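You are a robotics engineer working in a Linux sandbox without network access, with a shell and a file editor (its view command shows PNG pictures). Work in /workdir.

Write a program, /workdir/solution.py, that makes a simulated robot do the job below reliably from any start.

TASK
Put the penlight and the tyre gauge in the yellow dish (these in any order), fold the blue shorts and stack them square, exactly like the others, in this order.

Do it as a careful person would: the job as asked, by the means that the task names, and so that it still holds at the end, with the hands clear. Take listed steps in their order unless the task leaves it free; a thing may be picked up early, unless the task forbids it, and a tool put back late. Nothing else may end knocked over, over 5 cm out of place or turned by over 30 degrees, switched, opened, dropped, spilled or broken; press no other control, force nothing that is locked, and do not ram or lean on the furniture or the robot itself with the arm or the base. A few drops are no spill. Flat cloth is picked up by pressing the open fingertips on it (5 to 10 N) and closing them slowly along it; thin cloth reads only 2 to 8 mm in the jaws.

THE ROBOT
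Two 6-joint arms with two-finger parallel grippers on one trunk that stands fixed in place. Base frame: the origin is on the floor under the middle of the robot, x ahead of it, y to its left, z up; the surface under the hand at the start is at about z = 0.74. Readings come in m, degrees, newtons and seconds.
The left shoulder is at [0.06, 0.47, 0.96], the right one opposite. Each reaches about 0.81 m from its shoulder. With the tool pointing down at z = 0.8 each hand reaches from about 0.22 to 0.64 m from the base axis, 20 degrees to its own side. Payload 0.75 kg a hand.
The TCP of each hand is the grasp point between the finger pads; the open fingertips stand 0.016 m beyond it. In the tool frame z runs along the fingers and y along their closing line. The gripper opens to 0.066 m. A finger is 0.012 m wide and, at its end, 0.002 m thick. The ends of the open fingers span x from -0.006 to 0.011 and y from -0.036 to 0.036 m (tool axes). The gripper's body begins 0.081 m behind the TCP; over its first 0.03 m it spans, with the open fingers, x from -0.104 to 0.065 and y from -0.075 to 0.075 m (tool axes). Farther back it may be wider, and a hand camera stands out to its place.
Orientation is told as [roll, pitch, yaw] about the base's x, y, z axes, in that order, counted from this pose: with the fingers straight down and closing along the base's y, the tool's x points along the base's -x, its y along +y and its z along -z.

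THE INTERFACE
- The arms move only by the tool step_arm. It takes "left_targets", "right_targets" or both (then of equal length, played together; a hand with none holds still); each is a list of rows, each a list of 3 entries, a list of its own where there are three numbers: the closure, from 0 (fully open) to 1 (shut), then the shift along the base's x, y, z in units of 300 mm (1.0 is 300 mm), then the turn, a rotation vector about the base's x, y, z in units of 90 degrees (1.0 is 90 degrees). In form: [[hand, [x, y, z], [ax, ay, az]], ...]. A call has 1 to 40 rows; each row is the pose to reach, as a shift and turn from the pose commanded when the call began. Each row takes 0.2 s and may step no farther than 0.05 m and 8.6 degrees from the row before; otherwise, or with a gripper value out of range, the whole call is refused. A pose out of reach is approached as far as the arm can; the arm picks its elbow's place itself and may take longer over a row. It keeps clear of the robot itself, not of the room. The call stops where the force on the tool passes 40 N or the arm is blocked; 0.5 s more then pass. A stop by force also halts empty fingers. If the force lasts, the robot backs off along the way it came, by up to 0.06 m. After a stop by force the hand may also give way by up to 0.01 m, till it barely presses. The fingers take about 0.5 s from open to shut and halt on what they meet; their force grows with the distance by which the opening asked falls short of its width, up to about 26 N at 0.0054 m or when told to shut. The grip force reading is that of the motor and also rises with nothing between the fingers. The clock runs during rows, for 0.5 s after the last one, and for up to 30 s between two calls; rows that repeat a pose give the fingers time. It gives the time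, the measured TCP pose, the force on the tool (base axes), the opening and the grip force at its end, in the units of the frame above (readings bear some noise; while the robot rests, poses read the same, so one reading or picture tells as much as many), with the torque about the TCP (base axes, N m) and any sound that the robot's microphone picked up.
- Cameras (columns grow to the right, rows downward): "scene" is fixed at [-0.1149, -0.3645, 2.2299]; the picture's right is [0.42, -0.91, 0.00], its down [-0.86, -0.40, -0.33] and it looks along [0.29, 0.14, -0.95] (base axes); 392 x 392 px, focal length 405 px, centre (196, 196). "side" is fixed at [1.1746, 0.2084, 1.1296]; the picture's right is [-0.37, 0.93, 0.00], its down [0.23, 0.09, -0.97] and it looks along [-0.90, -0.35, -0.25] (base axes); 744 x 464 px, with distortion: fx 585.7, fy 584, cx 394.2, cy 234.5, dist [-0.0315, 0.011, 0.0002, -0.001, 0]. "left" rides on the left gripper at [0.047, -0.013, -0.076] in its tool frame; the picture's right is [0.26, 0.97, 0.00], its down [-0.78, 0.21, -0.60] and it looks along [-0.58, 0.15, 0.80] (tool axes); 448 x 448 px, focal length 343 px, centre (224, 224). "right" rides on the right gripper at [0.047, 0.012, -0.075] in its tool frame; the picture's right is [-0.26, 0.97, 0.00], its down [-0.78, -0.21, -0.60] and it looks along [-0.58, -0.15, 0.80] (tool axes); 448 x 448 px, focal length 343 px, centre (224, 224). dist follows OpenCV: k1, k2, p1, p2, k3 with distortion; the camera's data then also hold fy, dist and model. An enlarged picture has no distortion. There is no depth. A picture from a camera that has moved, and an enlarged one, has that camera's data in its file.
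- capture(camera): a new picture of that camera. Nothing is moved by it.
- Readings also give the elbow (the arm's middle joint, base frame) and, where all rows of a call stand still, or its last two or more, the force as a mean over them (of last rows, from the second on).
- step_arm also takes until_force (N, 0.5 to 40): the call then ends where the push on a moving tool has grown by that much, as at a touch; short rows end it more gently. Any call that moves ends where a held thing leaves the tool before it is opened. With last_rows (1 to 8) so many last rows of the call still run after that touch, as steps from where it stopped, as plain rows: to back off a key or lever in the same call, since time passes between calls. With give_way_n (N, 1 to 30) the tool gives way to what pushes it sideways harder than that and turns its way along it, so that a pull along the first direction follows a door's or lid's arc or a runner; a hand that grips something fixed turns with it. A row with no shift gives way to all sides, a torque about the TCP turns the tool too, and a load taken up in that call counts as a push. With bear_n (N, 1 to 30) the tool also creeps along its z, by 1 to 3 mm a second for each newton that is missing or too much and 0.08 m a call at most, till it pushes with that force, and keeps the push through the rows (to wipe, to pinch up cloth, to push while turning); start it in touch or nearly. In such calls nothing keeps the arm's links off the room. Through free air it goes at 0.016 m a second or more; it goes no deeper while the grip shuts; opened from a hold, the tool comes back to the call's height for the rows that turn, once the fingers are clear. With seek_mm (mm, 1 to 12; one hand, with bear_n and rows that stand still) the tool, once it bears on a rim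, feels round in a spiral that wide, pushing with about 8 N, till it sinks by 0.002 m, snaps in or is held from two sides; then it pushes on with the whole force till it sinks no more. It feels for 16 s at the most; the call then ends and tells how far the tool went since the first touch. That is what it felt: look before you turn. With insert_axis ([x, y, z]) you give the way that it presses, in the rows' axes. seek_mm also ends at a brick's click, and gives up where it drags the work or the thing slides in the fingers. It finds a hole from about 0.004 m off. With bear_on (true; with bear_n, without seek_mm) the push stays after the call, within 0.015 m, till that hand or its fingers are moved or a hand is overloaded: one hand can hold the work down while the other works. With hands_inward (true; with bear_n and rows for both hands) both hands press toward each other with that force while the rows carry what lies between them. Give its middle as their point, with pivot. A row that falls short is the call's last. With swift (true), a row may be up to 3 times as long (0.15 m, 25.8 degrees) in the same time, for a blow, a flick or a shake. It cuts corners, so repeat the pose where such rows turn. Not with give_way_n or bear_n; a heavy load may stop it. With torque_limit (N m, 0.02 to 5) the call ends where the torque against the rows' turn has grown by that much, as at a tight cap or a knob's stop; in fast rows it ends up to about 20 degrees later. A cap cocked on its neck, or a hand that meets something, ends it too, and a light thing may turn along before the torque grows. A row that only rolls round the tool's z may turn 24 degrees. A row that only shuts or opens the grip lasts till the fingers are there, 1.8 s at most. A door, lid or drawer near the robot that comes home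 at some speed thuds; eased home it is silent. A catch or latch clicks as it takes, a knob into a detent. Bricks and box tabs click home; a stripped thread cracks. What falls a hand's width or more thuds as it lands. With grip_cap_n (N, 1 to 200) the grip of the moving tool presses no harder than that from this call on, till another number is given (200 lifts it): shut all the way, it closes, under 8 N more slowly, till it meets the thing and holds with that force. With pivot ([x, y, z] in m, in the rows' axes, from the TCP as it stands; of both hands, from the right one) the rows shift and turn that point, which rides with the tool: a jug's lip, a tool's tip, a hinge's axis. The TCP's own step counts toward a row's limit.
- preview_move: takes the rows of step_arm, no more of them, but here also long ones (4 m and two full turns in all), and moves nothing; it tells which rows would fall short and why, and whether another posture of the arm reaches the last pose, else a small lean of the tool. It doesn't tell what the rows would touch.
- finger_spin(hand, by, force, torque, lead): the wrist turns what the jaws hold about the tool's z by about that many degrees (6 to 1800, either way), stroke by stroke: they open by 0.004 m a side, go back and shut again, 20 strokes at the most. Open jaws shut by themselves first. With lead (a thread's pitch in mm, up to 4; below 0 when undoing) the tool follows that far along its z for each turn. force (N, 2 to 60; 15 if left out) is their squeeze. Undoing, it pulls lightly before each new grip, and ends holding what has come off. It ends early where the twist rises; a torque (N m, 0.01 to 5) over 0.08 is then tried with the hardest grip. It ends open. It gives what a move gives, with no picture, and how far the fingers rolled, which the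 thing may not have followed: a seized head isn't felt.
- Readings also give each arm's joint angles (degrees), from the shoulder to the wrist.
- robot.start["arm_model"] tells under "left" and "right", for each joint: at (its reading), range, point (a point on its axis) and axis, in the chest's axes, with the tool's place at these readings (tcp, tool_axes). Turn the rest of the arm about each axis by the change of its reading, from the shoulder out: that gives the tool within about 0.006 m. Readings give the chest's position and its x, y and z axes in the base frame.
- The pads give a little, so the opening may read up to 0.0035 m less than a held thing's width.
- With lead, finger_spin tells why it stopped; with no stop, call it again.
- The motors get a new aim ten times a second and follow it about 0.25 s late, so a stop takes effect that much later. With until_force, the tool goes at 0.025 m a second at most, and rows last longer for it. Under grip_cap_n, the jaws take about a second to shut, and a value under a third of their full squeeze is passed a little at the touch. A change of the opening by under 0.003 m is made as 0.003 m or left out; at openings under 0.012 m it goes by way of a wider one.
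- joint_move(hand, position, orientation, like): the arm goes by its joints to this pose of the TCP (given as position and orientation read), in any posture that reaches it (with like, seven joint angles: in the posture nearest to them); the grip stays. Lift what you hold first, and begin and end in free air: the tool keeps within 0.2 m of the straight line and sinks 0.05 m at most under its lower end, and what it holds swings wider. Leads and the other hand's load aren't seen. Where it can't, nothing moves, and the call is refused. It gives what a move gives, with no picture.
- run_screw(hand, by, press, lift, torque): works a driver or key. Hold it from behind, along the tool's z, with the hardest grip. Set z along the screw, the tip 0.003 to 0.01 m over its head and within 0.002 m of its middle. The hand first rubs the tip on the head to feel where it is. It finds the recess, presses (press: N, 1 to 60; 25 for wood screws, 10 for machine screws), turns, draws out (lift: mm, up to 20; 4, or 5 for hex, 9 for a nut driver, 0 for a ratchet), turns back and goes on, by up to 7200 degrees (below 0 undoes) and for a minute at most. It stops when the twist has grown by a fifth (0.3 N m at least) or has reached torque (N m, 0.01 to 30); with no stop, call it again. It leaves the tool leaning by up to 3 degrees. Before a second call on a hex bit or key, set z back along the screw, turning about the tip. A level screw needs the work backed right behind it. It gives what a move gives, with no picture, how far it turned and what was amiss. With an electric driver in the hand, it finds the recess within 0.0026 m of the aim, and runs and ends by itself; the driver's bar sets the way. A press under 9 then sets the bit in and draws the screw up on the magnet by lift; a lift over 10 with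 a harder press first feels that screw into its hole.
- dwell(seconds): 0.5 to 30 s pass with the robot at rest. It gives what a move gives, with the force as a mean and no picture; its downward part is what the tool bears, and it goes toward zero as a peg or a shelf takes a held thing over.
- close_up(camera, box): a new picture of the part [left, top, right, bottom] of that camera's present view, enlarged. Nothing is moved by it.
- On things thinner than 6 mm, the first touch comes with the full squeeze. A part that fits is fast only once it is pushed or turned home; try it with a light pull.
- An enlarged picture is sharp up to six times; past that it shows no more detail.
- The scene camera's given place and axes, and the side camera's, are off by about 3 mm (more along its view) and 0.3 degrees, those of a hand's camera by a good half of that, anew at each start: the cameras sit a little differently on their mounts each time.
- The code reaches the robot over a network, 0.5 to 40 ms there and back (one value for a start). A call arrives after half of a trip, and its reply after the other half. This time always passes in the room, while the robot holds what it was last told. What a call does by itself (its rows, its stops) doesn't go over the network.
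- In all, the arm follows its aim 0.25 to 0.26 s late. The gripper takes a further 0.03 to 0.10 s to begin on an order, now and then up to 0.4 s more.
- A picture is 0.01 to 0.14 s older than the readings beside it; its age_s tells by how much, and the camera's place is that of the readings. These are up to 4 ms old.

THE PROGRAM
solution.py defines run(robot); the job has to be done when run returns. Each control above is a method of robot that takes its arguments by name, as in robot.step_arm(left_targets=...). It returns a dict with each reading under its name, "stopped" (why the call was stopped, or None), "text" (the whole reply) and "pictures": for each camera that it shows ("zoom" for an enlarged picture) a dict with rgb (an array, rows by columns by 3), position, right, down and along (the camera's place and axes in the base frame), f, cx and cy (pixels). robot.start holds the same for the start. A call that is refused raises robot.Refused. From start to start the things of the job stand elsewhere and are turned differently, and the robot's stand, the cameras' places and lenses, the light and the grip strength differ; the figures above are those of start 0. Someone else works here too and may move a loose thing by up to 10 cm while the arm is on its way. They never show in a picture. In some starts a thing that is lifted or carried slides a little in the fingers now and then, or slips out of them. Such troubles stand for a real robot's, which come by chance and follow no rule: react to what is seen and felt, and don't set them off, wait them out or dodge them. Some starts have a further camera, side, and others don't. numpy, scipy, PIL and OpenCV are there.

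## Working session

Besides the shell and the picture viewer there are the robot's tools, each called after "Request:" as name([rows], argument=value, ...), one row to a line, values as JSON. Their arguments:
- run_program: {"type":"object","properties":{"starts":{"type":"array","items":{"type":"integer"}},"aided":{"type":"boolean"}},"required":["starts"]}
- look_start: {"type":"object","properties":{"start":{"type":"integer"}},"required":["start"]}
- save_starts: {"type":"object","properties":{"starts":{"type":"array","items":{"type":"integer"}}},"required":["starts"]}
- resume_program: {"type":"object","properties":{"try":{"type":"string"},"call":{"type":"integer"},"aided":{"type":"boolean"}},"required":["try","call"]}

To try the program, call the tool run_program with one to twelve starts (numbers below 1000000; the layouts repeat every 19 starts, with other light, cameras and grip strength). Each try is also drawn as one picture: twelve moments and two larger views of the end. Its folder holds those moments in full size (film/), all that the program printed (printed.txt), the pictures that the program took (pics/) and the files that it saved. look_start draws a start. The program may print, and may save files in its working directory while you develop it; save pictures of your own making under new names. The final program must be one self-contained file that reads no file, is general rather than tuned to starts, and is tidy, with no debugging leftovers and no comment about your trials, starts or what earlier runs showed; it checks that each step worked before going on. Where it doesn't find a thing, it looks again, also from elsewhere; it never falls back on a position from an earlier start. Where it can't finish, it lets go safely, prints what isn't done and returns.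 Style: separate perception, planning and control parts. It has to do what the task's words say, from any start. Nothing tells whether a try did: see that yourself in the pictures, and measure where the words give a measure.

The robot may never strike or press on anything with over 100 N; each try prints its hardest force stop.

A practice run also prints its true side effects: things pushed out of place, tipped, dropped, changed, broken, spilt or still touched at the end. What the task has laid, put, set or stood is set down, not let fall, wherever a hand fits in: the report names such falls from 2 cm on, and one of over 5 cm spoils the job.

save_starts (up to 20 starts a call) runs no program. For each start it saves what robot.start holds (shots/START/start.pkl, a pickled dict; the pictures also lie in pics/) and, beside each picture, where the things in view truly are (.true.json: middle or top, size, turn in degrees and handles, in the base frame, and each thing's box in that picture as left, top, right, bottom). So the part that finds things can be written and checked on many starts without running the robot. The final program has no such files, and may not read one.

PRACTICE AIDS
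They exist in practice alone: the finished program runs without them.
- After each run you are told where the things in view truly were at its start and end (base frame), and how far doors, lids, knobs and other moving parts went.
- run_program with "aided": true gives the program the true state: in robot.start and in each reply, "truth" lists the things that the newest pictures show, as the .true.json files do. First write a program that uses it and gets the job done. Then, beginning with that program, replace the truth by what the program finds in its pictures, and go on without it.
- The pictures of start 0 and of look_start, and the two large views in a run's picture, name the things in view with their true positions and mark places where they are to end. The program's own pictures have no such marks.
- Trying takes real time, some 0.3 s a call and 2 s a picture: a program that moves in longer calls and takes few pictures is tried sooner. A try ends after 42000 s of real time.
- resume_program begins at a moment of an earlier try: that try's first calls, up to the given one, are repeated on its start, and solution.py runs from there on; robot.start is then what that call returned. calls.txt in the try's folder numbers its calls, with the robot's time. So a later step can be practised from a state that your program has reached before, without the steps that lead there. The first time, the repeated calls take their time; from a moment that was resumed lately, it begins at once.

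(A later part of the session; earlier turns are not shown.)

```bash
cd /workdir; tail -18 src/a_geometry.py; cat src/b_perception.py src/b_qcloth.py
```

```text
            raise Setback(f"the {hand} hand finds no way to {np.round(goal.position, 2)}")
        poses.append(Goal(position, axes[np.argmin(cost)], goal.closure))
    return poses + [goal._replace(position=at(goal.position, max(goal.position[2], height - 0.05))), goal]


def free_ways(starts, goals):
    """Poses for each hand that has a goal, on a way that keeps clear of the other hand."""
    choices = []
    for height, bulge in ((0.16, 0.0), (0.17, -0.08), (0.10, 0.03), (0.08, 0.08)):
        ways = {hand: poses_along(hand, starts[hand], goal, arc(hand, starts[hand].position, goal.position, bulge),
                                  TABLE + height) for hand, goal in goals.items()}
        waypoints = [dict(zip(ways, poses)) for poses in zip(*ways.values())]
        pairs = [[{**starts, **waypoint}[hand] for hand in HANDS] for waypoint in waypoints]
        choices.append((min(clearance(left.position, left.axes[None], right.position, right.axes[None]).item()
                            for left, right in pairs), waypoints))
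        if choices[-1][0] > 0.02:
            break
    return max(choices, key=lambda choice: choice[0])[1]


# ----------------------------------------------------------------------------
# Perception
# ----------------------------------------------------------------------------

Table = namedtuple("Table", "near left right front")
Look = namedtuple("Look", "colour height length width")

LOOKS = {
    "penlight": Look("red", 0.018, 0.066, 0.024),
    "tyre gauge": Look("green", 0.016, 0.069, 0.024),
    "dish": Look("yellow", 0.025, 0.150, 0.104),
}
TRAY_HEIGHT = 0.045

COLOURS = {
    "blue": lambda red, green, blue: blue - red > 0.16 * (blue + 10),
    "red": lambda red, green, blue: red > 1.65 * np.maximum(green, blue) + 5,
    "green": lambda red, green, blue: green > 1.17 * np.maximum(red, blue) + 3,
    "yellow": lambda red, green, blue: (blue < 0.66 * np.minimum(red, green)) & (green > 0.6 * red) & (red > 80),
}
# Corners of a wedge that encloses a finger, from its inner face in the tool frame.
FINGER = np.array([(x, y, z) for z, xs, ys in ((0.017, (-0.007, 0.012), (-0.001, 0.004)),
                                               (-0.055, (-0.028, 0.028), (-0.001, 0.028))) for x in xs for y in ys])
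HELD_THING = np.array([(x, y, z) for x in (-0.05, 0.05) for y in (-0.015, 0.015) for z in (-0.006, 0.016)])


def project(picture, points):
    """Pixels (column, row) of points in the base frame, and their depths."""
    offset = np.asarray(points, float) - picture["position"]
    depth = offset @ picture["along"]
    scale = picture["f"] / np.maximum(depth, 1e-3)
    return np.stack([picture["cx"] + scale * (offset @ picture["right"]),
                     picture["cy"] + scale * (offset @ picture["down"])], -1), depth


def gripper_silhouette(picture, position, axes, opening, holding):
    """The pixels of a hand camera's picture that its own fingers cover, and the thing that they hold."""
    covered = np.zeros(picture["rgb"].shape[:2], np.uint8)
    for corners in [(FINGER + (0, opening / 2, 0)) * (1, side, 1) for side in (1, -1)] + [HELD_THING] * holding:
        pixels, _ = project(picture, position + corners @ axes.T)
        cv2.fillConvexPoly(covered, cv2.convexHull(pixels.astype(np.int32)), 1)
    return covered


class TopView:
    """A picture laid out on a level plane; columns run along x and rows along y."""

    def __init__(self, picture, centre, half, z=TABLE, cell=0.002, covered=None):
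        self.picture, self.cell, self.z = picture, cell, z
        self.eye = np.asarray(picture["position"])
        self.centre = np.asarray(centre, float)[:2]
        self.origin = self.centre - half
        steps = np.arange(int(2 * half / cell) + 1) * cell
        xs, ys = np.meshgrid(self.origin[0] + steps, self.origin[1] + steps)
        self.points = np.stack([xs, ys], -1)
        pixels, depth = project(picture, np.stack([xs, ys, np.full_like(xs, z)], -1))
        pixels = (pixels - 0.5).astype(np.float32)
        rows, columns = picture["rgb"].shape[:2]
        self.framed = (depth > 0.02) & (pixels >= 0).all(-1) & (pixels <= (columns - 1, rows - 1)).all(-1)
        self.seen = self.framed if covered is None else self.framed & (cv2.remap(covered, pixels, None, cv2.INTER_NEAREST) == 0)
        self.rgb = cv2.remap(picture["rgb"].astype(np.float32), pixels, None, cv2.INTER_LINEAR,
                             borderMode=cv2.BORDER_REPLICATE)
        self.channels = np.moveaxis(cv2.GaussianBlur(self.rgb, (0, 0), 0.8), -1, 0)

    def world(self, pixels):
        return self.origin + np.asarray(pixels, float) * self.cell

    def pixels(self, points):
        return (np.asarray(points, float)[..., :2] - self.origin) / self.cell

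    def sample(self, image, points):
        columns, rows = np.moveaxis(np.clip(np.rint(self.pixels(points)).astype(int), 0, len(image) - 1), -1, 0)
        return image[rows, columns]

    def coloured(self, colour):
        return COLOURS[colour](*self.channels) & self.seen

    def warmth(self):
        red, _, blue = self.channels
        return (red - blue) / (red + blue + 10)

    def within(self, point, radius):
        return np.linalg.norm(self.points - np.asarray(point)[:2], axis=-1) < radius

    def grown(self, mask, margin):
        """The mask, widened by a margin or narrowed by a negative one."""
        if margin < 0:
            return ndimage.distance_transform_edt(mask) * self.cell > -margin
        return ndimage.distance_transform_edt(~mask) * self.cell <= margin if mask.any() else mask

    def area(self, mask):
        return mask.sum() * self.cell ** 2

    def beneath(self, depth):
        """Where the points at this depth under the plane appear."""
        return self.points + (self.eye[:2] - self.points) * depth / (self.eye[2] - self.z + depth)

    def behind(self, z):
        """What the view's points hide, or show, on the plane at another height."""
        return self.points + (self.points - self.eye[:2]) * (self.z - z) / (self.eye[2] - self.z)

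    def top_face(self, mask, height):
        """The silhouette of an upright thing without the sides that the camera sees."""
        return mask & self.sample(mask | ~self.seen, self.beneath(height))

    def box(self, mask):
        """The smallest rectangle round a patch, headed along its length."""
        centre, sides, angle = cv2.minAreaRect(np.argwhere(mask)[:, ::-1].astype(np.float32))
        frame = Frame(self.world(centre), wrapped(angle + (90 if sides[1] > sides[0] else 0), 180))
        return Box(frame, (max(sides) + 1) * self.cell, (min(sides) + 1) * self.cell)


def largest_patch(mask):
    labels, count = ndimage.label(mask)
    return labels == 1 + np.argmax(np.bincount(labels.ravel())[1:]) if count else mask


def fit_outline(view, mask, corners, guesses, hidden=None):
    """The frame in which an outline best matches a patch, and the mean distance between their edges."""
    clear = view.grown(view.seen if hidden is None else view.seen & ~hidden, -3 * view.cell)
    edge = (mask ^ ndimage.binary_erosion(mask)) & clear
    if not edge.any():
        return guesses[0], np.inf
    gaps = ndimage.distance_transform_edt(~edge) * view.cell * np.where(mask, -1, 1) - view.cell / 2
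    outline = along_outline(corners)
    middle = outline.mean(axis=0)

    def misfit(pose, shown):
        points = Frame(pose[:2], pose[2] * 500).world(outline[shown] - middle)
        return ndimage.map_coordinates(gaps, view.pixels(points).T[::-1], order=1, mode="nearest")

    def refined(frame):
        for _ in range(3):
            shown = view.sample(clear, frame.world(outline))
            if shown.sum() < 10:
                return frame, np.inf
            guess = np.array([*frame.world(middle), frame.angle / 500])
            fit = optimize.least_squares(lambda pose: np.append(misfit(pose, shown), 0.3 * (pose - guess)), guess,
                                         loss="soft_l1", f_scale=0.003, x_scale=0.01, max_nfev=25)
            frame = Frame(Frame(fit.x[:2], fit.x[2] * 500).world(-middle), wrapped(fit.x[2] * 500))
        return frame, float(np.abs(fit.fun).mean())

    return min(map(refined, guesses), key=lambda result: result[1])


def table_patch(view):
    """The table's top, with all that stands on it, and the warmth of its colour."""
    warmth, brightness = view.warmth(), view.channels[0]
    ahead = view.seen & view.within((0.55, 0.0), 0.35) & (warmth > 0.04)
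    usual = np.median(warmth[ahead])
    bare = view.seen & (np.abs(warmth - usual) < 0.5 * usual) & (brightness > 0.6 * np.median(brightness[ahead]))
    bare = largest_patch(view.grown(bare, -0.015))
    hull = cv2.convexHull(np.argwhere(view.grown(bare, 0.015))[:, ::-1].astype(np.int32))
    return cv2.fillConvexPoly(np.zeros(bare.shape, np.uint8), hull, 1) > 0, usual


def find_thing(view, name, allowed=True):
    """The rectangle round a thing that is known by its colour, or None unless it shows as a whole."""
    look = LOOKS[name]
    mask = view.coloured(look.colour) & allowed
    mask = mask & largest_patch(view.grown(mask, 0.006))
    mask = view.top_face(ndimage.binary_fill_holes(mask), look.height if name == "dish" else 0.0)
    if mask.sum() < 3:
        return None
    box = view.box(mask)
    whole = 0.8 * look.length < box.length < 1.4 * look.length and look.width - 0.012 < box.width < look.width + 0.025
    return box if whole else None


def refind_dish(view, dish):
    """The dish's frame from the hand that holds a thing over it, or None if it has gone."""
    hidden = view.coloured("red") | ndimage.binary_fill_holes(view.coloured("green"))
    shown = view.seen & ~view.grown(hidden, 0.002)
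    yellow = COLOURS["yellow"](*view.channels) & view.framed
    evidence = np.where(yellow, 1.0, -1.0 * shown).astype(np.float32)
    pull = 0.002 * np.linalg.norm(view.points - dish.frame.origin, axis=-1) / view.cell ** 2
    scores = []
    for turn in np.arange(-15, 16, 3.0):
        local = Frame(view.centre, dish.frame.angle + turn).local(view.points)
        inside = (np.abs(local) < (dish.length / 2, dish.width / 2)).all(axis=-1).astype(np.float32)
        score = cv2.filter2D(evidence, -1, inside, borderType=cv2.BORDER_CONSTANT) - pull
        scores.append((score.max(), Frame(view.points.reshape(-1, 2)[np.argmax(score)], dish.frame.angle + turn)))
    score, frame = max(scores, key=lambda entry: entry[0])
    return frame if view.area(yellow) > 0.0006 and score > 0.5 * yellow.sum() - pull.max() / 2 else None


def find_tray(view, table_warmth, on_table, expected=None):
    """The rectangle of the tray's rim, or None."""
    grey = view.seen & on_table & (view.warmth() < 0.6 * table_warmth)
    core = largest_patch(view.grown(ndimage.binary_fill_holes(view.grown(grey, 0.004)), -0.03))
    if not core.any():
        return None
    rim = view.top_face(view.grown(core, 0.026) | ~on_table, TRAY_HEIGHT) & view.grown(core, 0.03)
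    box = view.box(rim)
    if expected:
        hidden = view.grown(~on_table, 0.01) | view.grown(view.coloured("blue"), 0.004)
        guesses = [expected.frame, Frame(box.frame.origin, expected.frame.angle)]
        box = expected._replace(frame=fit_outline(view, rim, rectangle(expected.length, expected.width), guesses, hidden)[0])
    return box if 0.15 < box.width < box.length < 0.4 else None


class Cameras:
    def __init__(self, robot, arms):
        self.robot, self.arms = robot, arms
        self.scene = self.picture("scene")

    def picture(self, camera):
        return self.robot.capture(camera=camera)["pictures"][camera]

    def overview(self):
        return TopView(self.picture("scene"), (0.6, 0.0), 1.1, TABLE + 0.01, 0.004)

    def top_view(self, centre, half, z=TABLE, cell=0.002):
        """The surroundings of a point, from an enlarged scene picture."""
        middle, depth = project(self.scene, at(centre, z))
        size = np.array(self.scene["rgb"].shape[1::-1])
        reach = min(half * self.scene["f"] / depth, size.min() // 2)
        middle = np.clip(middle, reach, size - reach)
        box = [int(value) for value in (*(middle - reach), *(middle + reach))]
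        return TopView(self.robot.close_up(camera="scene", box=box)["pictures"]["zoom"], centre, half, z, cell)

    def hand_view(self, hand, centre, half, z=TABLE, cell=0.001, holding=False):
        picture, arms = self.picture(hand), self.arms
        covered = gripper_silhouette(picture, arms.position(hand), arms.axes(hand), arms.opening(hand), holding)
        return TopView(picture, centre, half, z, cell, covered)


Tip = namedtuple("Tip", "point inward sharpness")


def cloth_tips(view, cloth, bare, radius=0.022):
    """Corners of the cloth's silhouette that stand out over bare ground."""
    size = int(radius / view.cell)
    disk = cv2.getStructuringElement(cv2.MORPH_ELLIPSE, (2 * size + 1,) * 2).astype(np.float32)
    cloth = view.grown(view.grown(cloth, -0.003), 0.003)
    share = cv2.filter2D((bare & ~cloth).astype(np.float32), -1, disk / disk.sum())
    share *= cloth & ~ndimage.binary_erosion(cloth)
    peaks = (share > 0.53) & (share < 0.8) & (share == ndimage.maximum_filter(share, 2 * size))
    return [Tip(point, unit(view.points[cloth & view.within(point, radius)].mean(axis=0) - point), sharpness)
            for point, sharpness in zip(view.points[peaks], share[peaks])]


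def tip_near(view, point, radius=0.03):
    """The cloth's corner close to where it is expected, or None."""
    cloth = view.coloured("blue")
    tips = cloth_tips(view, cloth, view.seen, 0.016)
    tips = [tip for tip in tips if distance(tip.point, point) < radius]
    return max(tips, key=lambda tip: tip.sharpness - 4 * distance(tip.point, point), default=None)


def run_end(view, mask, start, way, longest):
    """How far a patch goes on from a point in it."""
    steps = np.arange(0, longest, view.cell)
    inside = view.sample(mask, start + steps[:, None] * way)
    return longest if inside.all() else steps[np.argmin(inside)]


def inner_hem_corners(view, cloth, guess):
    """The corners of the left and right leg beside the gap between them, or None."""
    brightness = view.channels[2]
    size = int(0.014 / view.cell) | 1
    cloth = cloth & (brightness > 0.68 * ndimage.grey_closing(brightness, (size, size)))
    cloth = view.grown(view.grown(cloth, -0.003), 0.003)
    local = guess.local(view.points)
    across = cv2.morphologyEx(cloth.astype(np.uint8), cv2.MORPH_CLOSE, np.ones((int(0.08 / view.cell) | 1, 1), np.uint8),
                              borderType=cv2.BORDER_CONSTANT, borderValue=0) > 0
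    gap = across & ~cloth & view.seen & (np.abs(local[..., 1]) < 0.08) & (np.abs(local[..., 0]) < 0.14)
    labels, count = ndimage.label(ndimage.binary_dilation(gap))
    patches = [gap & (labels == label) for label in range(1, count + 1)]
    gap = max(patches, key=lambda patch: np.ptp(local[patch][:, 0]), default=None)
    if gap is None or np.ptp(local[gap][:, 0]) < 0.015:
        return None
    points = local[gap]
    end = points[:, 0].max()
    mouth = points[np.abs(points[:, 0] - max(end - 0.018, points[:, 0].min())) < 0.004]
    corners = []
    for side, edge in ((1, mouth[:, 1].max()), (-1, mouth[:, 1].min())):
        start = guess.world((mouth[0, 0], edge + side * 0.013))
        corners.append(guess.world((mouth[0, 0] + run_end(view, cloth, start, direction(guess.angle), 0.06), edge)))
    return np.array(corners)


def edge_point(view, mask, frame, start, angle, longest=0.3):
    """Where a patch ends on the way from a point of a frame along one of its headings."""
    start, way = frame.world(start), direction(frame.angle + angle)
    return start + way * run_end(view, mask, start, way, longest)


def far_edge(view, cloth):
    """The middle and the heading of the cloth's farthest edge."""
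    xs = view.points[..., 0]
    far = np.percentile(xs[cloth], 99)
    frame = Frame(view.points[cloth & (np.abs(xs - far + 0.1) < 0.02)].mean(axis=0), 0.0)
    for _ in range(2):
        right, middle, left = (edge_point(view, cloth, frame, (0, side), 0) for side in (-0.1, 0, 0.1))
        angle = heading(left - right) - 90
        edge = Frame(middle, angle)
        sides = [edge.local(edge_point(view, cloth, edge, (-depth, 0), turn))[1]
                 for depth in (0.035, 0.05, 0.065) for turn in (90, -90)]
        frame = Frame(edge.world((-0.08, np.mean(sides))), angle)
    return Frame(edge_point(view, cloth, frame, (0, 0), 0), frame.angle)


def dark_lines(view):
    """How much darker than their surroundings seams and creases are."""
    brightness = view.channels[2]
    size = int(0.011 / view.cell) | 1
    return 1 - brightness / ndimage.grey_closing(brightness + 1e-3, (size, size))


def waistband_evidence(view, cloth, lines, tip):
    """How clearly a dark seam runs a waistband's width inside an edge that starts at this corner."""
    along, depths = np.arange(0.02, 0.115, 0.003), np.array([-0.012, 0.012, *np.arange(0.03, 0.05, 0.002)])
    grid, best = np.stack(np.meshgrid(along, depths), -1), 0.0
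    for side in (1, -1):
        for turn in range(0, 100, 4):
            points = Frame(tip.point, heading(tip.inward) - side * turn).world(grid * (1, side))
            outside, inside = view.sample(cloth, points[:2]).mean(axis=1)
            seams = ndimage.maximum_filter1d(view.sample(lines, points[2:]), 3, axis=0)
            best = max(best, (inside - outside) * np.percentile(seams, 35, axis=1).max().clip(0, 0.12))
    return best


def fit_garment(view, mask, outline, angles, hidden=None):
    """Fits an outline to a patch of cloth, trying it at several headings."""
    centre = view.points[mask].mean(axis=0)
    middle = along_outline(outline).mean(axis=0)
    return fit_outline(view, mask, outline, [Frame(Frame(centre, angle).world(-middle), angle) for angle in angles], hidden)


def measure_strip(view, cloth):
    """The frame of the halved shorts, from the waist end of their fold, and how well they match their outline."""
    frame, misfit = fit_garment(view, cloth, HALVED, (-90,))
    first, last = (edge_point(view, cloth, frame, (along, 0.12), -90) for along in (0.04, 0.23))
    frame = Frame(first, heading(last - first))
    waist = frame.local(edge_point(view, cloth, frame, (0.06, 0.09), 180))[0]
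    return Frame(frame.world((waist, 0)), frame.angle), misfit


def strip_edge(view, cloth, strip, along, side):
    """How far from the strip's fold its outer edge (side 1) or its inner edge (side -1) lies."""
    return strip.local(edge_point(view, cloth, strip, (along, 0.13), 90 * side))[1]


def measure_pack(view, cloth, hidden, angle):
    """The rectangle round the twice folded shorts, and how well they match their outline."""
    frame, misfit = fit_garment(view, cloth, FOLDED, (angle,), hidden)
    local = frame.local(view.points[view.grown(view.grown(cloth, -0.004), 0.004)])
    low, high = local.min(axis=0), local.max(axis=0)
    return Box(Frame(frame.world((low + high) / 2), frame.angle), *(high - low)), misfit


def waist_corners(view, cloth):
    """The cloth's corners, the one that looks most like an end of the waistband first."""
    lines = dark_lines(view)
    return sorted(cloth_tips(view, cloth, view.seen),
                  key=lambda tip: -waistband_evidence(view, cloth, lines, tip) - 0.25 * min(tip.sharpness, 0.68))
```

```bash
cd /workdir; cat src/c_control.py
```

```text
# ----------------------------------------------------------------------------
# Control
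# ----------------------------------------------------------------------------

ROW_STEP, ROW_TURN = 0.048, 8.0
SHUT = 1.0
PARKING = {hand: Goal(SHOULDER[hand] + (0.05, 0.26 * SIDE[hand], 0.04), tool_axes(45.0 * SIDE[hand])) for hand in HANDS}


def closure_for(opening):
    return float(np.clip(1 - opening / FULL_OPENING, 0, 1))


def stiffness(hand, point):
    """Newtons for each metre that the hand is told to go beyond what it touches."""
    return np.interp(distance(point, SHOULDER[hand]), [0.35, 0.5, 0.7], [1800, 1200, 550])


class Arms:
    """Moves the arms through absolute poses and keeps track of what they were told."""

    def __init__(self, robot):
        self.robot = robot
        self.readings = robot.start if "left_position" in robot.start else robot.dwell(seconds=0.5)
        self.aim = {hand: Goal(self.position(hand), self.axes(hand), closure_for(self.opening(hand))) for hand in HANDS}
        self.parked_error = {}

    def position(self, hand):
        return np.array(self.readings[hand + "_position"])

    def axes(self, hand):
        return Rotation.from_euler("xyz", self.readings[hand + "_orientation"], degrees=True).as_matrix() @ DOWN

    def force(self, hand):
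        return np.array(self.readings[hand + "_contact_force"])

    def torque(self, hand):
        return np.array(self.readings[hand + "_wrist_torque"])

    def opening(self, hand):
        return self.readings[hand + "_opening"]

    def grip_force(self, hand):
        return self.readings[hand + "_grip_force"]

    def error(self, hand):
        return self.position(hand) - self.aim[hand].position

    def move(self, *waypoints, step=ROW_STEP, hold=0, **options):
        """Goes through waypoints, each a Goal per hand. Tells whether the last was reached."""
        hands = [hand for hand in HANDS if any(hand in waypoint for waypoint in waypoints)]
        rows = [{hand: self.aim[hand] for hand in hands}]
        for waypoint in waypoints:
            rows += self._rows_between(rows[-1], waypoint, step)
        rows = rows[1:] + rows[-1:] * hold
        return all(self._play(rows[first:first + 40], options) for first in range(0, len(rows), 40))

    @staticmethod
    def _rows_between(start, waypoint, step):
        end = {hand: Goal(*(old if new is None else new for old, new in zip(goal, waypoint.get(hand, Goal()))))
               for hand, goal in start.items()}
        count = int(np.ceil(max(max(np.linalg.norm(end[hand].position - goal.position) / step,
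                                    angle_between(end[hand].axes, goal.axes) / ROW_TURN, 1) for hand, goal in start.items())))
        return [{hand: blend(goal, end[hand], share)._replace(closure=goal.closure + share * (end[hand].closure - goal.closure))
                 for hand, goal in start.items()} for share in np.arange(1, count + 1) / count]

    def _play(self, rows, options):
        targets = {}
        for hand in rows[0]:
            origin = self.aim[hand]
            targets[hand + "_targets"] = [
                [float(np.clip(row[hand].closure, 0, 1)), ((row[hand].position - origin.position) / 0.3).tolist(),
                 (Rotation.from_matrix(row[hand].axes @ origin.axes.T).as_rotvec() / (np.pi / 2)).tolist()]
                for row in rows]
        self.readings = self.robot.step_arm(**targets, **options)
        shortfall = re.search(r"\(row (\d+):[^)]*short by ([\d.]+) m", self.readings["text"])
        reached = not self.readings["stopped"] and "out of reach" not in self.readings["text"]
        for hand, goal in rows[-1].items():
            if reached:
                self.aim[hand] = goal
            elif shortfall and not self.readings["stopped"] and float(shortfall[2]) < 0.012:
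                self.aim[hand] = rows[int(shortfall[1]) - 1][hand]
            else:
                self.aim[hand] = Goal(self.position(hand), self.axes(hand), goal.closure)
        return reached

    def orient(self, positions, options):
        """Picks orientations for some hands that keep them clear of each other and of a hand that holds still."""
        still = {hand: self.aim[hand] for hand in HANDS if hand not in options}
        return choose_orientations({**positions, **{hand: aim.position for hand, aim in still.items()}},
                                   {**options, **{hand: (aim.axes[None], np.zeros(1)) for hand, aim in still.items()}})

    def carry(self, *places, **options):
        """Goes through places, each a (position, yaw[, lean]) per hand, leaning the tool as the reach demands."""
        waypoints = []
        for place in places:
            before = waypoints[-1] if waypoints else self.aim
            positions = {hand: np.array(wish[0], float) for hand, wish in place.items()}
            axes = self.orient(positions, {
                hand: carry_options(hand, positions[hand], *wish[1:], before=before[hand]) for hand, wish in place.items()})
            waypoints.append({hand: Goal(positions[hand], axes[hand]) for hand in place})
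        return self.move(*waypoints, **options)

    def travel(self, goals):
        """Takes hands to poses by way of free air."""
        if all(distance(self.aim[hand].position, goal.position) < 0.07
               and angle_between(self.aim[hand].axes, goal.axes) < 60 for hand, goal in goals.items()):
            return self.move(goals)
        return self.move(*free_ways(self.aim, goals))

    def shift(self, offsets, closure=None, **options):
        return self.move({hand: Goal(self.aim[hand].position + offset, None, closure)
                          for hand, offset in offsets.items()}, **options)

    def settle(self, positions, tolerance=0.004):
        """Brings the hands to positions as they are read, against the joints' friction."""
        for _ in range(3):
            offsets = {hand: position - self.position(hand) for hand, position in positions.items()}
            if max(map(np.linalg.norm, offsets.values())) < tolerance or not self.shift(offsets):
                break

    def set_closure(self, hands, *closures, **options):
        return self.move(*({hand: Goal(closure=closure) for hand in hands} for closure in closures), **options)

    def withdraw(self, hands, height=0.07):
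        """Draws the hands back along their fingers."""
        return self.shift({hand: -height * self.aim[hand].axes[:, 2] + 0.02 * UP for hand in hands})

    def is_parked(self, hand):
        return distance(self.aim[hand].position, PARKING[hand].position) < 0.06

    def park(self, hands=HANDS):
        """Swings hands out of the scene camera's view of the table, unless they are shut on something."""
        goals = {hand: PARKING[hand] for hand in hands if self.aim[hand].closure < 0.95 and not self.is_parked(hand)}
        if goals and self.travel(goals):
            for hand in goals:
                self._allow_for_creep(hand)

    def _allow_for_creep(self, hand):
        """Bearing on something shifts the robot's own aim, which shows as a changed error at the parking place."""
        creep = self.error(hand) - self.parked_error.setdefault(hand, self.error(hand))
        if np.linalg.norm(creep) > 0.01:
            self.aim[hand] = self.aim[hand]._replace(position=self.aim[hand].position + creep)


Pinch = namedtuple("Pinch", "point line opening freedom", defaults=(0.045, 40))


class Hands:
    """Takes hold of things and of cloth, and lets them go."""

    PRESS = 11.0
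    GRIP = 28.0

    def __init__(self, arms):
        self.arms = arms

    def hover(self, pinches, later_turn=0.0, height=0.04, setback=0.0):
        """Brings the fingers over the points, closing along the lines."""
        arms = self.arms
        axes = arms.orient({hand: pinch.point + FINGERTIP * UP for hand, pinch in pinches.items()}, {
            hand: pinch_options(hand, pinch.point, pinch.line, pinch.freedom, later_turn) for hand, pinch in pinches.items()})
        goals = {}
        for hand, pinch in pinches.items():
            position = pinch.point + height * UP + axes[hand] @ (setback, 0, -FINGERTIP)
            goals[hand] = Goal(position, axes[hand], None if pinch.opening is None else closure_for(pinch.opening))
        return arms.travel(goals)

    def fingertips(self, hand):
        return self.arms.position(hand) + FINGERTIP * self.arms.axes(hand)[:, 2]

    def tool_place(self, hand, point):
        """Where the tool stands when its fingertips are at a point."""
        return point - FINGERTIP * self.arms.axes(hand)[:, 2]

    def lower(self, hand, point, clear=0.035):
        """Takes the fingertips to a point from straight above, or until they touch; tells how far above it they end."""
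        arms, place = self.arms, self.tool_place(hand, point)
        arms.settle({hand: place + clear * UP}, 0.003)
        arms.shift({hand: place - arms.position(hand) + 0.005 * UP}, step=0.012)
        for _ in range(8):
            offset = place - arms.position(hand)
            if offset[2] > -0.002 or arms.force(hand)[2] > 6 or not arms.shift({hand: np.clip(offset, -0.006, 0.006)}):
                break
        if arms.force(hand)[2] > 6:
            arms.shift({hand: 0.003 * UP})
        return arms.position(hand)[2] - place[2]

    def shut(self, hands):
        """Shuts the fingers, and once more from a little wider where the grip stays weak."""
        arms = self.arms
        for again in range(3):
            if again:
                arms.move({hand: Goal(closure=closure_for(arms.opening(hand) + 0.004)) for hand in hands})
            if not arms.set_closure(hands, SHUT, grip_cap_n=self.GRIP):
                arms.set_closure(hands, SHUT)
            hands = [hand for hand in hands if arms.opening(hand) > 0.001 and arms.grip_force(hand) < 15]
            if not hands:
                break

    def let_go(self, hand, margin=0.008):
        """Opens just enough to free a thing and rises off it."""
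        self.arms.set_closure([hand], closure_for(self.arms.opening(hand) + margin))
        self.arms.withdraw([hand])

    def press(self, points, force=PRESS, level=False):
        """Presses the fingertips on the cloth; if asked, so that both of them bear."""
        arms = self.arms
        aim = {hand: self.tool_place(hand, point) - arms.error(hand) * [0.7, 0.7, 0] - 0.7 * force / stiffness(hand, point) * UP
               for hand, point in points.items()}
        arms.move({hand: Goal(at(aim[hand], arms.aim[hand].position[2])) for hand in aim},
                  {hand: Goal(aim[hand] + 0.018 * UP) for hand in aim}, {hand: Goal(aim[hand]) for hand in aim}, step=0.02)
        self._bear(points, force)
        if level:
            for angle in (4.0, 2.0, 1.0):
                self._roll_level(points, angle)
            self._bear(points, force)

    def _bear(self, points, force):
        arms = self.arms
        for _ in range(5):
            lacks = {hand: force - arms.force(hand)[2] for hand, point in points.items()
                     if arms.force(hand)[2] < force - 1.5 and self.fingertips(hand)[2] > point[2] - 0.018}
            gaps = {hand: max(self.fingertips(hand)[2] - points[hand][2], 0) * (lack > force - 3) for hand, lack in lacks.items()}
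            if not lacks or not arms.shift({hand: -min(gaps[hand] + (lack + 1) / stiffness(hand, points[hand]), 0.015) * UP
                                            for hand, lack in lacks.items()}):
                break

    def _roll_level(self, points, angle):
        """Lifts the fingers, rolls them the way the wrist's torque shows, and presses again."""
        arms, goals, lifts = self.arms, {}, {}
        for hand, point in points.items():
            aim = arms.aim[hand]
            torque = arms.torque(hand) - FINGERTIP * np.cross(arms.axes(hand)[:, 2], arms.force(hand))
            position = aim.position + 0.6 * at(point - self.fingertips(hand), 0)
            rolled = rolled_about_tips(position, aim.axes, angle * np.sign(torque @ hinge_of(aim.axes)))
            slack = min(posture(hand, rolled[0] + rise * UP, rolled[1]).slack for rise in (-0.01, 0.07))
            goals[hand] = Goal(*rolled) if slack > 0.5 else Goal(aim.position, aim.axes)
            lifts[hand] = (max(arms.error(hand)[2], 0) + 0.03) * UP
        raised = {hand: goal._replace(position=goal.position + lifts[hand]) for hand, goal in goals.items()}
        arms.move({hand: Goal(arms.aim[hand].position + lifts[hand]) for hand in goals}, raised, raised, goals, step=0.025)

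    def pinch(self, points, least=0.001, deeper=None, lift=0.025, level=True, tug=False):
        """Gathers cloth under the hovering fingers and lifts it; tells whether each hand holds at least this thickness.

        With a step for each hand that leads deeper into the cloth, a thin hold is put back and tried again there.
        """
        arms, points, thin = self.arms, dict(points), list(points)
        closures = {hand: arms.aim[hand].closure for hand in points}
        for again in range(4 if deeper else 1):
            if again:
                self.put_back({hand: points[hand] for hand in thin}, closures)
                points.update({hand: points[hand] + at(deeper[hand], 0) / again for hand in thin})
            self.press({hand: points[hand] for hand in thin}, self.PRESS + 2 * again, level and not again)
            self.shut(thin)
            arms.move({hand: Goal(arms.position(hand) + lift * UP) for hand in thin}, step=0.02)
            if tug and all(arms.opening(hand) > least for hand in points):
                self.tug()
            thin = [hand for hand in points if not least < arms.opening(hand) < 0.025]
            if not thin:
                break
        return not thin

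    def tug(self):
        """Pulls the hands apart for a moment, which draws out layers that are barely caught."""
        before = {hand: Goal(self.arms.aim[hand].position) for hand in HANDS}
        self.stretch(self.span() + 0.04, 10.0)
        self.arms.move(before)
        self.tighten(HANDS)

    def put_back(self, points, closures):
        """Sets pinched cloth down where it was, and smooths it by opening the fingers on it."""
        self.press(points, 6.0)
        self.arms.move({hand: Goal(closure=closures[hand]) for hand in points})
        self.arms.move({hand: Goal(self.tool_place(hand, point) + 0.05 * UP) for hand, point in points.items()})

    def approach(self, hand, path, height, way=None):
        """Brings the shut fingers over the start of a path, in a posture that can follow it."""
        axes = self.arms.orient({hand: path[0] + FINGERTIP * UP}, {hand: path_options(hand, path, way)})[hand]
        self.arms.travel({hand: Goal(path[0] + height * UP - FINGERTIP * axes[:, 2], axes, 0.9)})

    def drag(self, hand, path, force=6.0):
        """Presses the fingers on something flat and takes it along a path."""
        arms = self.arms
        self.approach(hand, path, 0.045)
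        self.press({hand: path[0]}, force + 3)
        lead = arms.aim[hand].position - at(self.fingertips(hand) - path[0], 0) - path[0]
        arms.move(*({hand: Goal(point + lead)} for point in path[1:]), step=0.025, bear_n=force)
        arms.shift({hand: at(path[-1] - self.fingertips(hand), 0)}, bear_n=force)
        arms.withdraw([hand], 0.09)

    def push(self, hand, start, end, tips_first=True):
        """Moves the fingertips just above the table from one point to another, and tells where they got."""
        arms, way = self.arms, at(unit((end - start)[:2]), 0)
        self.approach(hand, [start, end], 0.08, way[:2] if tips_first else None)
        self.lower(hand, start, 0.06)
        arms.shift({hand: at(end - self.fingertips(hand) - 0.004 * way, 0)}, step=0.02)
        for _ in range(3):
            offset = end - self.fingertips(hand)
            if offset @ way < 0.002 or not arms.shift({hand: at(offset, max(offset[2], -0.004))}):
                break
        reached = self.fingertips(hand)
        arms.shift({hand: -0.035 * way + 0.01 * UP})
        arms.withdraw([hand], 0.09)
        return reached

    def slide(self, hand, offset, turn):
        """Moves what is gripped over the table, leaning along the fingers' faces as the reach demands."""
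        arms = self.arms
        point, line = self.fingertips(hand) + offset, heading(arms.aim[hand].axes[:, 1]) + turn
        axes, cost = pinch_options(hand, point, line, 0, tilt=tilt_of(arms.aim[hand].axes))
        cost = cost + 1000 * (axes[:, :, 1] @ arms.aim[hand].axes[:, 1] < 0)
        axes = arms.orient({hand: point}, {hand: (axes, cost)})[hand]
        arms.move({hand: Goal(point - FINGERTIP * axes[:, 2] - arms.error(hand), axes)}, step=0.025)

    def holds_cloth(self, hand):
        return self.arms.aim[hand].closure > 0.94 and 0.001 < self.arms.opening(hand) < 0.025

    def holds_thing(self, hand):
        return 0.012 < self.arms.opening(hand) < 0.036

    def tighten(self, hands):
        weak = [hand for hand in hands if self.holds_cloth(hand) and self.arms.grip_force(hand) < 15]
        if weak:
            self.arms.set_closure(weak, 0.95, SHUT)

    def span(self):
        return float(np.linalg.norm(self.arms.position("left") - self.arms.position("right")))

    def stretch(self, longest, pull=7.5):
        """Moves the hands apart until the cloth is taut, and gives the span."""
        arms = self.arms
        while self.span() < longest:
            apart = unit(arms.position("left") - arms.position("right"))
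            if (arms.force("right") - arms.force("left")) @ apart / 2 > pull:
                arms.shift({hand: -0.004 * SIDE[hand] * apart for hand in HANDS})
                break
            if not arms.shift({hand: 0.012 * SIDE[hand] * apart for hand in HANDS}):
                break
        return self.span()

    def release(self, hands, opening=0.045):
        self.arms.set_closure(hands, closure_for(opening))
        self.arms.withdraw(hands, 0.06)
```

```bash
cd /workdir; cat src/d_tshorts.py src/e_job.py
```

```text
# ----------------------------------------------------------------------------
# The job: the shorts
# ----------------------------------------------------------------------------

class Folder:
    """Shakes the shorts out, folds them twice and stacks them."""

    def __init__(self, workplace, line):
        self.workplace = workplace
        self.arms, self.hands, self.cameras = workplace.arms, workplace.hands, workplace.cameras
        self.near, self.front = workplace.table.near, workplace.table.front
        self.line = line
        self.last_let_go = None

    # Shaking out

    def pinch_tip(self, hand, tip, z, inset, line, freedom):
        """Pinches a corner of the cloth, placed more exactly by the hand's own camera."""
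        self.hands.hover({hand: Pinch(at(tip.point + inset * tip.inward, z), line, 0.045, freedom)}, height=0.05)
        seen = tip_near(self.cameras.hand_view(hand, tip.point, 0.07, z + 0.005), tip.point)
        if seen and self.hands.pinch({hand: at(seen.point + inset * tip.inward, z)}, level=False):
            return True
        self.hands.release([hand])
        return False

    def take_corner(self):
        """Takes one end of the waistband in the left hand."""
        for attempt in range(5):
            centre = self.workplace.find_shorts()
            if touches(self.workplace.tray, centre, 0.0):
                self.take_corner_from_tray(by_hand=attempt % 2)
            else:
                self.take_corner_from_table(centre)
            if self.hands.holds_cloth("left"):
                return
        raise Setback("no corner of the shorts is caught")

    def take_corner_from_tray(self, by_hand):
        tray = self.workplace.look_at_tray()
        view = self.cameras.top_view(tray.frame.origin, 0.2, TABLE + 0.012, 0.0012)
        wall = tray.frame.world([(-0.1, tray.width / 2), (0, tray.width / 2)])
        if by_hand or not view.sample(view.framed, wall).all():
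            view = self.workplace.view_by_hand(wall.mean(axis=0), 0.15, TABLE + 0.012)
        cloth = largest_patch(view.coloured("blue"))
        tips = cloth_tips(view, cloth, view.seen, 0.014)
        if tips:
            tip = max(tips, key=lambda tip: tray.frame.local(tip.point) @ (-0.35, 1))
            tip = tip._replace(inward=unit(tray.frame.world((0.02, 0.01)) - tip.point))
            self.pinch_tip("left", tip, TABLE + 0.007, 0.026, tray.frame.angle + 90, 10)

    def take_corner_from_table(self, centre):
        """Tries the likeliest corner that has not just failed; the right hand brings one that the left cannot reach."""
        for tip in waist_corners(*self.workplace.look_at_shorts(centre, 0.4, cell=0.0015)):
            hand = next((hand for hand in HANDS if distance(tip.point, SHOULDER[hand]) < FAR_REACH), None)
            if hand and tip.point[0] > self.near + 0.015 and tip.point[0] > 0.24 and not (
                    self.last_let_go is not None and distance(tip.point, self.last_let_go) < 0.07):
                caught = self.pinch_tip(hand, tip, TABLE + 0.004, 0.017, heading(tip.inward) - 35, 40)
                if caught and hand == "right":
                    self.put_down()
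                self.last_let_go = None if caught else tip.point
                return

    def trail_from_corner(self, twist):
        """Lets the shorts hang from the left hand and draws them sideways onto the table."""
        x = max(0.34, self.near + 0.05)
        start, end = -leftmost_reach(x, 0.63), leftmost_reach(x + 0.13, 0.685) + 0.08
        self.arms.carry(reaching("left", (x, start, TABLE + 0.63), 85, twist), hold=3)
        self.arms.carry(reaching("left", (x, start + 0.02, TABLE + 0.53), 60, twist),
                        reaching("left", (x + 0.01, end, TABLE + 0.285), 0, twist))

    def second_corner(self):
        """The waistband's other end, where it lies free beyond the trailing cloth, or None."""
        for lowered in (False, True):
            hand = self.arms.position("left")
            view = self.cameras.top_view(hand[:2] + (0.08, -0.08), 0.2, TABLE + 0.01, 0.0015)
            tips = cloth_tips(view, view.coloured("blue"), view.warmth() > 0.4 * self.workplace.warmth)
            tip, length = likeliest_waist_end(tips, hand, 0.27 if lowered else 0.285)
            if lowered or length < 0.335:
                return tip
            self.arms.shift({"left": -0.03 * UP})

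    def raise_clear(self, hand):
        """Lifts the cloth straight up from where the hand holds it, and on till it hangs free."""
        arms = self.arms
        start = arms.position(hand)
        arms.carry({hand: (at(start, max(start[2], TABLE + 0.36)), yaw_of(arms.aim[hand].axes))})
        self.hands.tighten([hand])
        arms.carry(reaching(hand, (0.5, (0.25 if hand == "left" else -0.1), TABLE + 0.65), 60))

    def spread_waistband(self):
        """From a hold on one end of the waistband to a taut hold on both."""
        arms, hands = self.arms, self.hands
        self.raise_clear("left")
        for twist in (15, 60, -40, 110, -15, -100, 150, 35, -70, -145, 85):
            if not hands.holds_cloth("left"):
                break
            self.trail_from_corner(twist)
            tip = self.second_corner()
            if tip and self.pinch_tip("right", tip, TABLE + 0.004, 0.017, heading(tip.inward) - 35, 40):
                if self.hang_by_waist():
                    return
                arms.set_closure(["right"], closure_for(0.045))
            arms.park(["right"])
        raise Setback("the waistband is not found")

    def hang_by_waist(self):
        """Lifts both pinches, and tells whether they are a waistband's width apart."""
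        self.arms.carry({hand: ((0.46, 0.14 * SIDE[hand], TABLE + 0.56), -20 * SIDE[hand]) for hand in HANDS})
        span = self.hands.stretch(0.38)
        return 0.29 < span < 0.37 and all(map(self.hands.holds_cloth, HANDS))

    def lay_flat(self):
        """Draws the shorts out on the table, legs first and waist farthest."""
        frame, half = Frame(np.array([0.0, self.line]), 0.0), self.hands.span() / 2
        stations = outward_lay(max(self.near + 0.065, 0.245), room_ahead(frame, half, FAR_REACH + 0.01))
        self.lay(two_handed(frame, half, stations, {"left": -20, "right": 20}))
        self.hands.release(HANDS)

    def lay(self, places):
        """Takes what hangs from both hands to a first place, lets it settle and lays it through the others."""
        for _ in range(3):
            laid = self.arms.carry(places[0], hold=4) and self.arms.carry(*places[1:], step=0.035)
            if not all(map(self.hands.holds_cloth, HANDS)):
                raise Setback("the shorts slip out of the fingers")
            if laid:
                return
        raise Setback("the arms do not get through the laying")

    # Folding lengthwise

    def take_hems(self):
        """Pinches the inner corners of both legs together, first closing the gap between them."""
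        arms, hands = self.arms, self.hands
        view, cloth = self.workplace.look_at_shorts((self.front + 0.2, self.line), z=TABLE + 0.005)
        corners = inner_hem_corners(view, cloth, Frame(np.array([self.front + 0.05, self.line]), 180.0))
        if corners is None:
            raise Setback("the shorts do not lie flat")
        for attempt in range(7):
            middle = corners.mean(axis=0)
            skew = np.clip(np.degrees(np.arctan2(corners[0, 0] - corners[1, 0], 0.06)), -30, 30)
            hands.hover({"right": Pinch(at(middle + (0.018, 0), TABLE + 0.004), 90 + skew, FULL_OPENING, 10)}, 90, height=0.06)
            view = self.cameras.hand_view("right", middle, 0.1, TABLE + 0.005)
            seen = inner_hem_corners(view, view.coloured("blue"), Frame(middle, 180.0))
            corners = corners if seen is None else seen
            if distance(corners.mean(axis=0), middle) > 0.025:
                continue
            gap = corners[1, 1] - corners[0, 1]
            x, y = corners.mean(axis=0)
            point = {"right": at((max(x + 0.018, self.near + 0.02), y), TABLE + 0.004)}
            if gap > (0.022 if attempt < 2 or attempt % 2 else 0.045):
                hands.press(point, level=True)
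                arms.set_closure(["right"], closure_for(max(FULL_OPENING + 0.008 - gap, 0.025)))
                arms.settle({"right": hands.tool_place("right", point["right"]) + 0.04 * UP}, 0.02)
                corners = corners.mean(axis=0) + [(0, -0.004), (0, 0.004)]
            elif hands.pinch(point, 0.003, lift=0.04):
                return
            else:
                hands.put_back(point, {"right": closure_for(0.05)})
        raise Setback("the legs' ends are not caught")

    def draw_waist_near(self):
        """Raises the hems until the waistband's middle has come within the left hand's reach."""
        yaw = yaw_of(self.arms.aim["right"].axes)
        for height in (0.18, 0.23, 0.27, 0.3, 0.32):
            self.arms.carry({"right": ((0.24, self.line + 0.02, TABLE + height), yaw)}, step=0.03)
            waist = far_edge(*self.workplace.look_at_shorts((0.5, self.line), 0.3, TABLE + 0.005))
            if distance(waist.origin, SHOULDER["left"]) < FAR_REACH - 0.005 - 0.001 * max(waist.angle, 0):
                break
        if abs(waist.angle) > 25 or not self.hands.holds_cloth("right"):
            raise Setback("only one leg is held")
        return waist

    def take_waist_middle(self, waist):
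        point = at(waist.world((-0.03, 0)), TABLE + 0.004)
        self.hands.hover({"left": Pinch(point, waist.angle + 90, 0.045, 20)}, 90, height=0.06)
        if not self.hands.pinch({"left": point}, 0.0038, {"left": -0.01 * direction(waist.angle)}):
            raise Setback("the waistband's middle is not caught")

    def halve(self):
        """Lifts the flat shorts by their centre line and lays them down doubled, across the table."""
        arms, hands = self.arms, self.hands
        self.take_hems()
        self.take_waist_middle(self.draw_waist_near())
        yaws = {hand: wrapped(yaw_of(arms.aim[hand].axes) + 90) for hand in HANDS}
        lay = Frame(np.array([max(self.near + 0.035, 0.275), 0.0]), 0.0)
        arms.carry(*(two_handed(Frame(np.array([x, self.line]), angle), half, [(0, height)], yaws)[0]
                     for x, angle, half, height in ((0.41, -70, 0.16, 0.27), (0.44, -35, 0.18, 0.33), (0.5, 0, 0.19, 0.37))))
        half = hands.stretch(0.45) / 2
        self.lay(two_handed(lay, half, inward_lay(0.285, min(0.455, room_ahead(lay, half, 0.745))), yaws))
        hands.release(HANDS)

    # Folding across

    def take_cross_fold(self):
        """Pinches all layers of the halved shorts at both ends of the second fold."""
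        view, cloth = self.workplace.look_at_shorts((self.front + 0.13, 0.0))
        strip, misfit = measure_strip(view, cloth)
        if misfit > 0.014:
            raise Setback("the shorts are not halved neatly")
        along, slant = cross_fold({along: strip_edge(view, cloth, strip, along, 1) for along in (0.36, 0.4, 0.44)})
        points = {}
        for hand, inset in (("left", 0.026), ("right", 0.043)):
            across = strip_edge(view, cloth, strip, along, -SIDE[hand]) + SIDE[hand] * inset
            points[hand] = at(strip.world((along + slant * (across - 0.135), across)), TABLE + 0.007)
        line = frame_between(points).angle
        self.hands.hover({hand: Pinch(points[hand], line, 0.056, 60) for hand in HANDS}, -90, height=0.05)
        if not self.hands.pinch(points, 0.004, {hand: -0.012 * SIDE[hand] * left_of(direction(line)) for hand in HANDS}, 0.06, tug=True):
            raise Setback("the cross fold is not caught")

    def held_line(self):
        """The frame between the hands, half their distance, and their yaws in that frame."""
        frame = frame_between({hand: self.hands.fingertips(hand) for hand in HANDS})
        return frame, self.hands.span() / 2, {hand: yaw_of(self.arms.aim[hand].axes) - frame.angle for hand in HANDS}

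    def fold_across(self, stacking):
        """Lifts the halved shorts by the cross fold, lays them down and slides them aside; the left hand keeps its hold."""
        arms, hands = self.arms, self.hands
        self.take_cross_fold()
        held, half, yaws = self.held_line()
        arms.carry(*(two_handed(Frame(held.origin + (ahead, 0), angle), half, [(0, height)], yaws)[0]
                     for ahead, angle, height in ((0, 90, 0.2), (0.015, 75, 0.31), (0.045, 45, 0.33), (0.09, 0, 0.34))))
        half = hands.stretch(0.26) / 2
        lay = Frame(np.array([self.front + 0.04, 0.02]), 0.0)
        self.lay(two_handed(lay, half, doubled_lay(min(0.435, room_ahead(lay, half, 0.745))), yaws))
        aside = waiting_place(self.workplace.table, stacking, half)
        arms.carry(*two_handed(aside, half, [(0, 0.03)], yaws), step=0.03)
        hold = hands.fingertips("right")
        hands.release(["right"])
        return self.check_pack(aside, hold)

    def check_pack(self, aside, hold):
        """The rectangle round the folded shorts, and where the right hand can take them again."""
        view, cloth = self.workplace.look_at_shorts(aside.world((0.1, 0)), 0.26, TABLE + 0.015, 0.0015)
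        arm = (view.warmth() < 0.4 * self.workplace.warmth) & ~view.coloured("blue") & self.workplace.on_table(view)
        pack, misfit = measure_pack(view, cloth, view.grown(view.grown(arm, -0.004), 0.006), aside.angle)
        if misfit > 0.014 or not (0.25 < pack.length < 0.315 and 0.275 < pack.width < 0.34):
            raise Setback("the shorts are not folded neatly")
        edge = edge_point(view, cloth, pack.frame, pack.frame.local(hold) + (0.03, 0), 180)
        return pack, edge + 0.016 * direction(pack.frame.angle)

    # Stacking

    def lay_on_pile(self, pack, hold):
        arms, hands, pile = self.arms, self.hands, self.workplace.pile
        ahead, point = direction(pack.frame.angle), at(hold, TABLE + 0.008)
        left = hands.fingertips("left")
        hands.hover({"right": Pinch(point, pack.frame.angle, 0.056, 35)}, height=0.05)
        if not hands.pinch({"right": point}, 0.0042, {"right": 0.005 * ahead}):
            raise Setback("the folded shorts are not caught")
        lay = frame_between({hand: pile.world(STACK.frame.world(pack.frame.local(place)))
                             for hand, place in (("left", left), ("right", hold + 0.01 * ahead))})
        held, half, yaws = self.held_line()
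        arms.carry(*two_handed(held, half, [(0.02, 0.1), (0.05, 0.25), (0.05, 0.34)], yaws))
        arms.carry(*two_handed(lay, half, [(0.15, 0.37)], yaws))
        half = hands.stretch(0.26) / 2
        places = two_handed(lay, half, doubled_lay(min(0.39, room_ahead(lay, half, 0.745))), yaws, PILE_TOP + 0.006)
        self.lay(places)
        arms.settle({hand: place[0] for hand, place in places[-1].items()}, 0.005)
        hands.release(HANDS)

    def look_at_overhang(self):
        """The points of the stacked shorts that show beside the pile, in its frame."""
        self.arms.park()
        pile = self.workplace.pile
        view = self.cameras.top_view(pile.world(PILE_MIDDLE), 0.27, PILE_TOP + 0.012, 0.0015)
        stack = largest_patch(view.grown(view.coloured("blue"), -0.004))
        beside = view.grown(view.grown(self.workplace.beside_pile(view), -0.002), 0.002) & view.grown(stack, 0.005)
        return pile.local(view.points[beside & ~ndimage.binary_erosion(beside)])

    def check_stack(self):
        if overhang(self.look_at_overhang()) > 0.03:
            raise Setback("the shorts do not lie square on the pile")

    # Starting over

    def gather(self):
        """Leaves the cloth in one hand at most, and tells which."""
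        arms, hands = self.arms, self.hands
        holding = [hand for hand in HANDS if hands.holds_cloth(hand)]
        for hand in HANDS:
            if hand not in holding[:1] and not arms.is_parked(hand):
                hands.release([hand])
        arms.park()
        return holding[0] if holding else None

    def take_off_pile(self):
        """Moves the shorts from the pile's top, or from near it, to the left, and keeps hold of them."""
        if self.gather() == "right":
            self.put_down()
        if not self.hands.holds_cloth("left"):
            try:
                point = at(self.workplace.find_shorts(), TABLE + 0.006)
            except Setback:
                point = at(self.workplace.pile.world((0.09, -0.07)), PILE_TOP + 0.008)
            self.hands.hover({"left": Pinch(point, 0.0, 0.045, 90)}, height=0.08)
            if not self.hands.pinch({"left": point}, level=False):
                raise Setback("the shorts do not come off the pile")
        self.raise_clear("left")
        self.arms.carry(*(reaching("left", (self.front + 0.13, y, TABLE + height), lean)
                          for y, height, lean in ((0.22, 0.6, 60), (0.3, 0.05, 0))))

    def put_down(self):
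        """Trails what is held across the middle of the table and lets go of it there."""
        hand = self.gather()
        if hand:
            x = max(0.37, self.near + 0.11)
            reach = leftmost_reach(x, 0.65)
            start, end = (-reach, 0.33) if hand == "left" else (self.line - 0.12, reach + 0.03)
            self.raise_clear(hand)
            self.arms.carry(reaching(hand, (x, start, TABLE + 0.62), 80), hold=3)
            self.arms.carry(reaching(hand, (x, start + 0.04, TABLE + 0.46), 50), reaching(hand, (x, end, TABLE + 0.05), 0))
            self.last_let_go = self.hands.fingertips(hand)
            self.hands.release([hand])


# ----------------------------------------------------------------------------
# The job as a whole
# ----------------------------------------------------------------------------

class Job:
    """Does the steps in their order, and leaves the pile and the tray where they were."""

    FOLDING_TRIES = 3

    def __init__(self, robot):
        self.failures = (Setback, robot.Refused)
        self.workplace = Workplace(robot)
        self.tidier = Tidier(self.workplace)
        self.tray_home = self.workplace.look_at_tray().frame
        self.pile_home = self.workplace.look_at_pile()
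        self.folder = None
        self.pile_fetched = False
        self.stacked = False

    def steps(self):
        return [
            ("the penlight is not in the dish", lambda: self.tidier.put_in_dish("penlight", "tyre gauge")),
            ("the tyre gauge is not in the dish", lambda: self.tidier.put_in_dish("tyre gauge", "penlight")),
            ("the shorts are not folded and stacked", self.fold_and_stack),
            ("the pile is not back in its place", self.return_pile),
            ("the tray is not back in its place", lambda: self.tidier.slide_tray(self.tray_home)),
            ("the dish does not hold both things at the end", self.check_dish),
        ]

    def attempt(self, step):
        """Does a step, and gives the reason if it fails."""
        try:
            step()
        except self.failures as failure:
            return str(failure)
        return None

    def fold_and_stack(self):
        workplace = self.workplace
        self.tidier.slide_tray(tray_aside(workplace.table, workplace.look_at_tray()))
        dish = workplace.look_for("dish")
        self.folder = Folder(workplace, folding_line(dish))
        aside = pile_aside(workplace.table, workplace.look_at_pile(), dish, self.folder.line)
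        self.tidier.slide_pile(aside, 0.03)
        for _ in range(self.FOLDING_TRIES):
            reason = self.attempt(lambda: self.fold_once(stacking_place(workplace.table, dish)))
            if reason is None:
                return
            if self.pile_fetched:
                self.folder.take_off_pile()
                self.tidier.slide_pile(aside, 0.03)
                self.pile_fetched = False
            self.folder.put_down()
        raise Setback(reason)

    def fold_once(self, stacking_frame):
        folder = self.folder
        folder.take_corner()
        folder.spread_waistband()
        folder.lay_flat()
        folder.halve()
        pack, hold = folder.fold_across(stacking_frame)
        self.pile_fetched = True
        self.tidier.slide_pile(stacking_frame, 0.02)
        folder.lay_on_pile(pack, hold)
        folder.check_stack()
        self.stacked = True

    def return_pile(self):
        self.workplace.look_at_pile()
        if self.stacked:
            self.tidier.push_stack(self.pile_home)
        else:
            self.tidier.slide_pile(self.pile_home, 0.025)

    def check_dish(self):
        self.tidier.put_in_dish("penlight", "tyre gauge")
        self.tidier.put_in_dish("tyre gauge", "penlight")

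    def clear_hands(self):
        """Sets down whatever is still held, and takes the hands away."""
        arms, hands = self.workplace.arms, self.workplace.hands
        for hand in HANDS:
            if arms.aim[hand].closure > 0.94:
                if arms.opening(hand) > 0.001:
                    point = hands.fingertips(hand)
                    arms.shift({hand: (self.workplace.ground(point) + 0.02 - point[2]) * UP}, step=0.03)
                hands.let_go(hand, 0.02)
        arms.park()


def run(robot):
    try:
        job = Job(robot)
    except (Setback, robot.Refused) as failure:
        print(f"Nothing is done: {failure}.")
        return
    for shortcoming, step in job.steps():
        reason = job.attempt(step)
        job.attempt(job.clear_hands)
        if reason:
            print(f"Not done: {shortcoming} ({reason}).")
```

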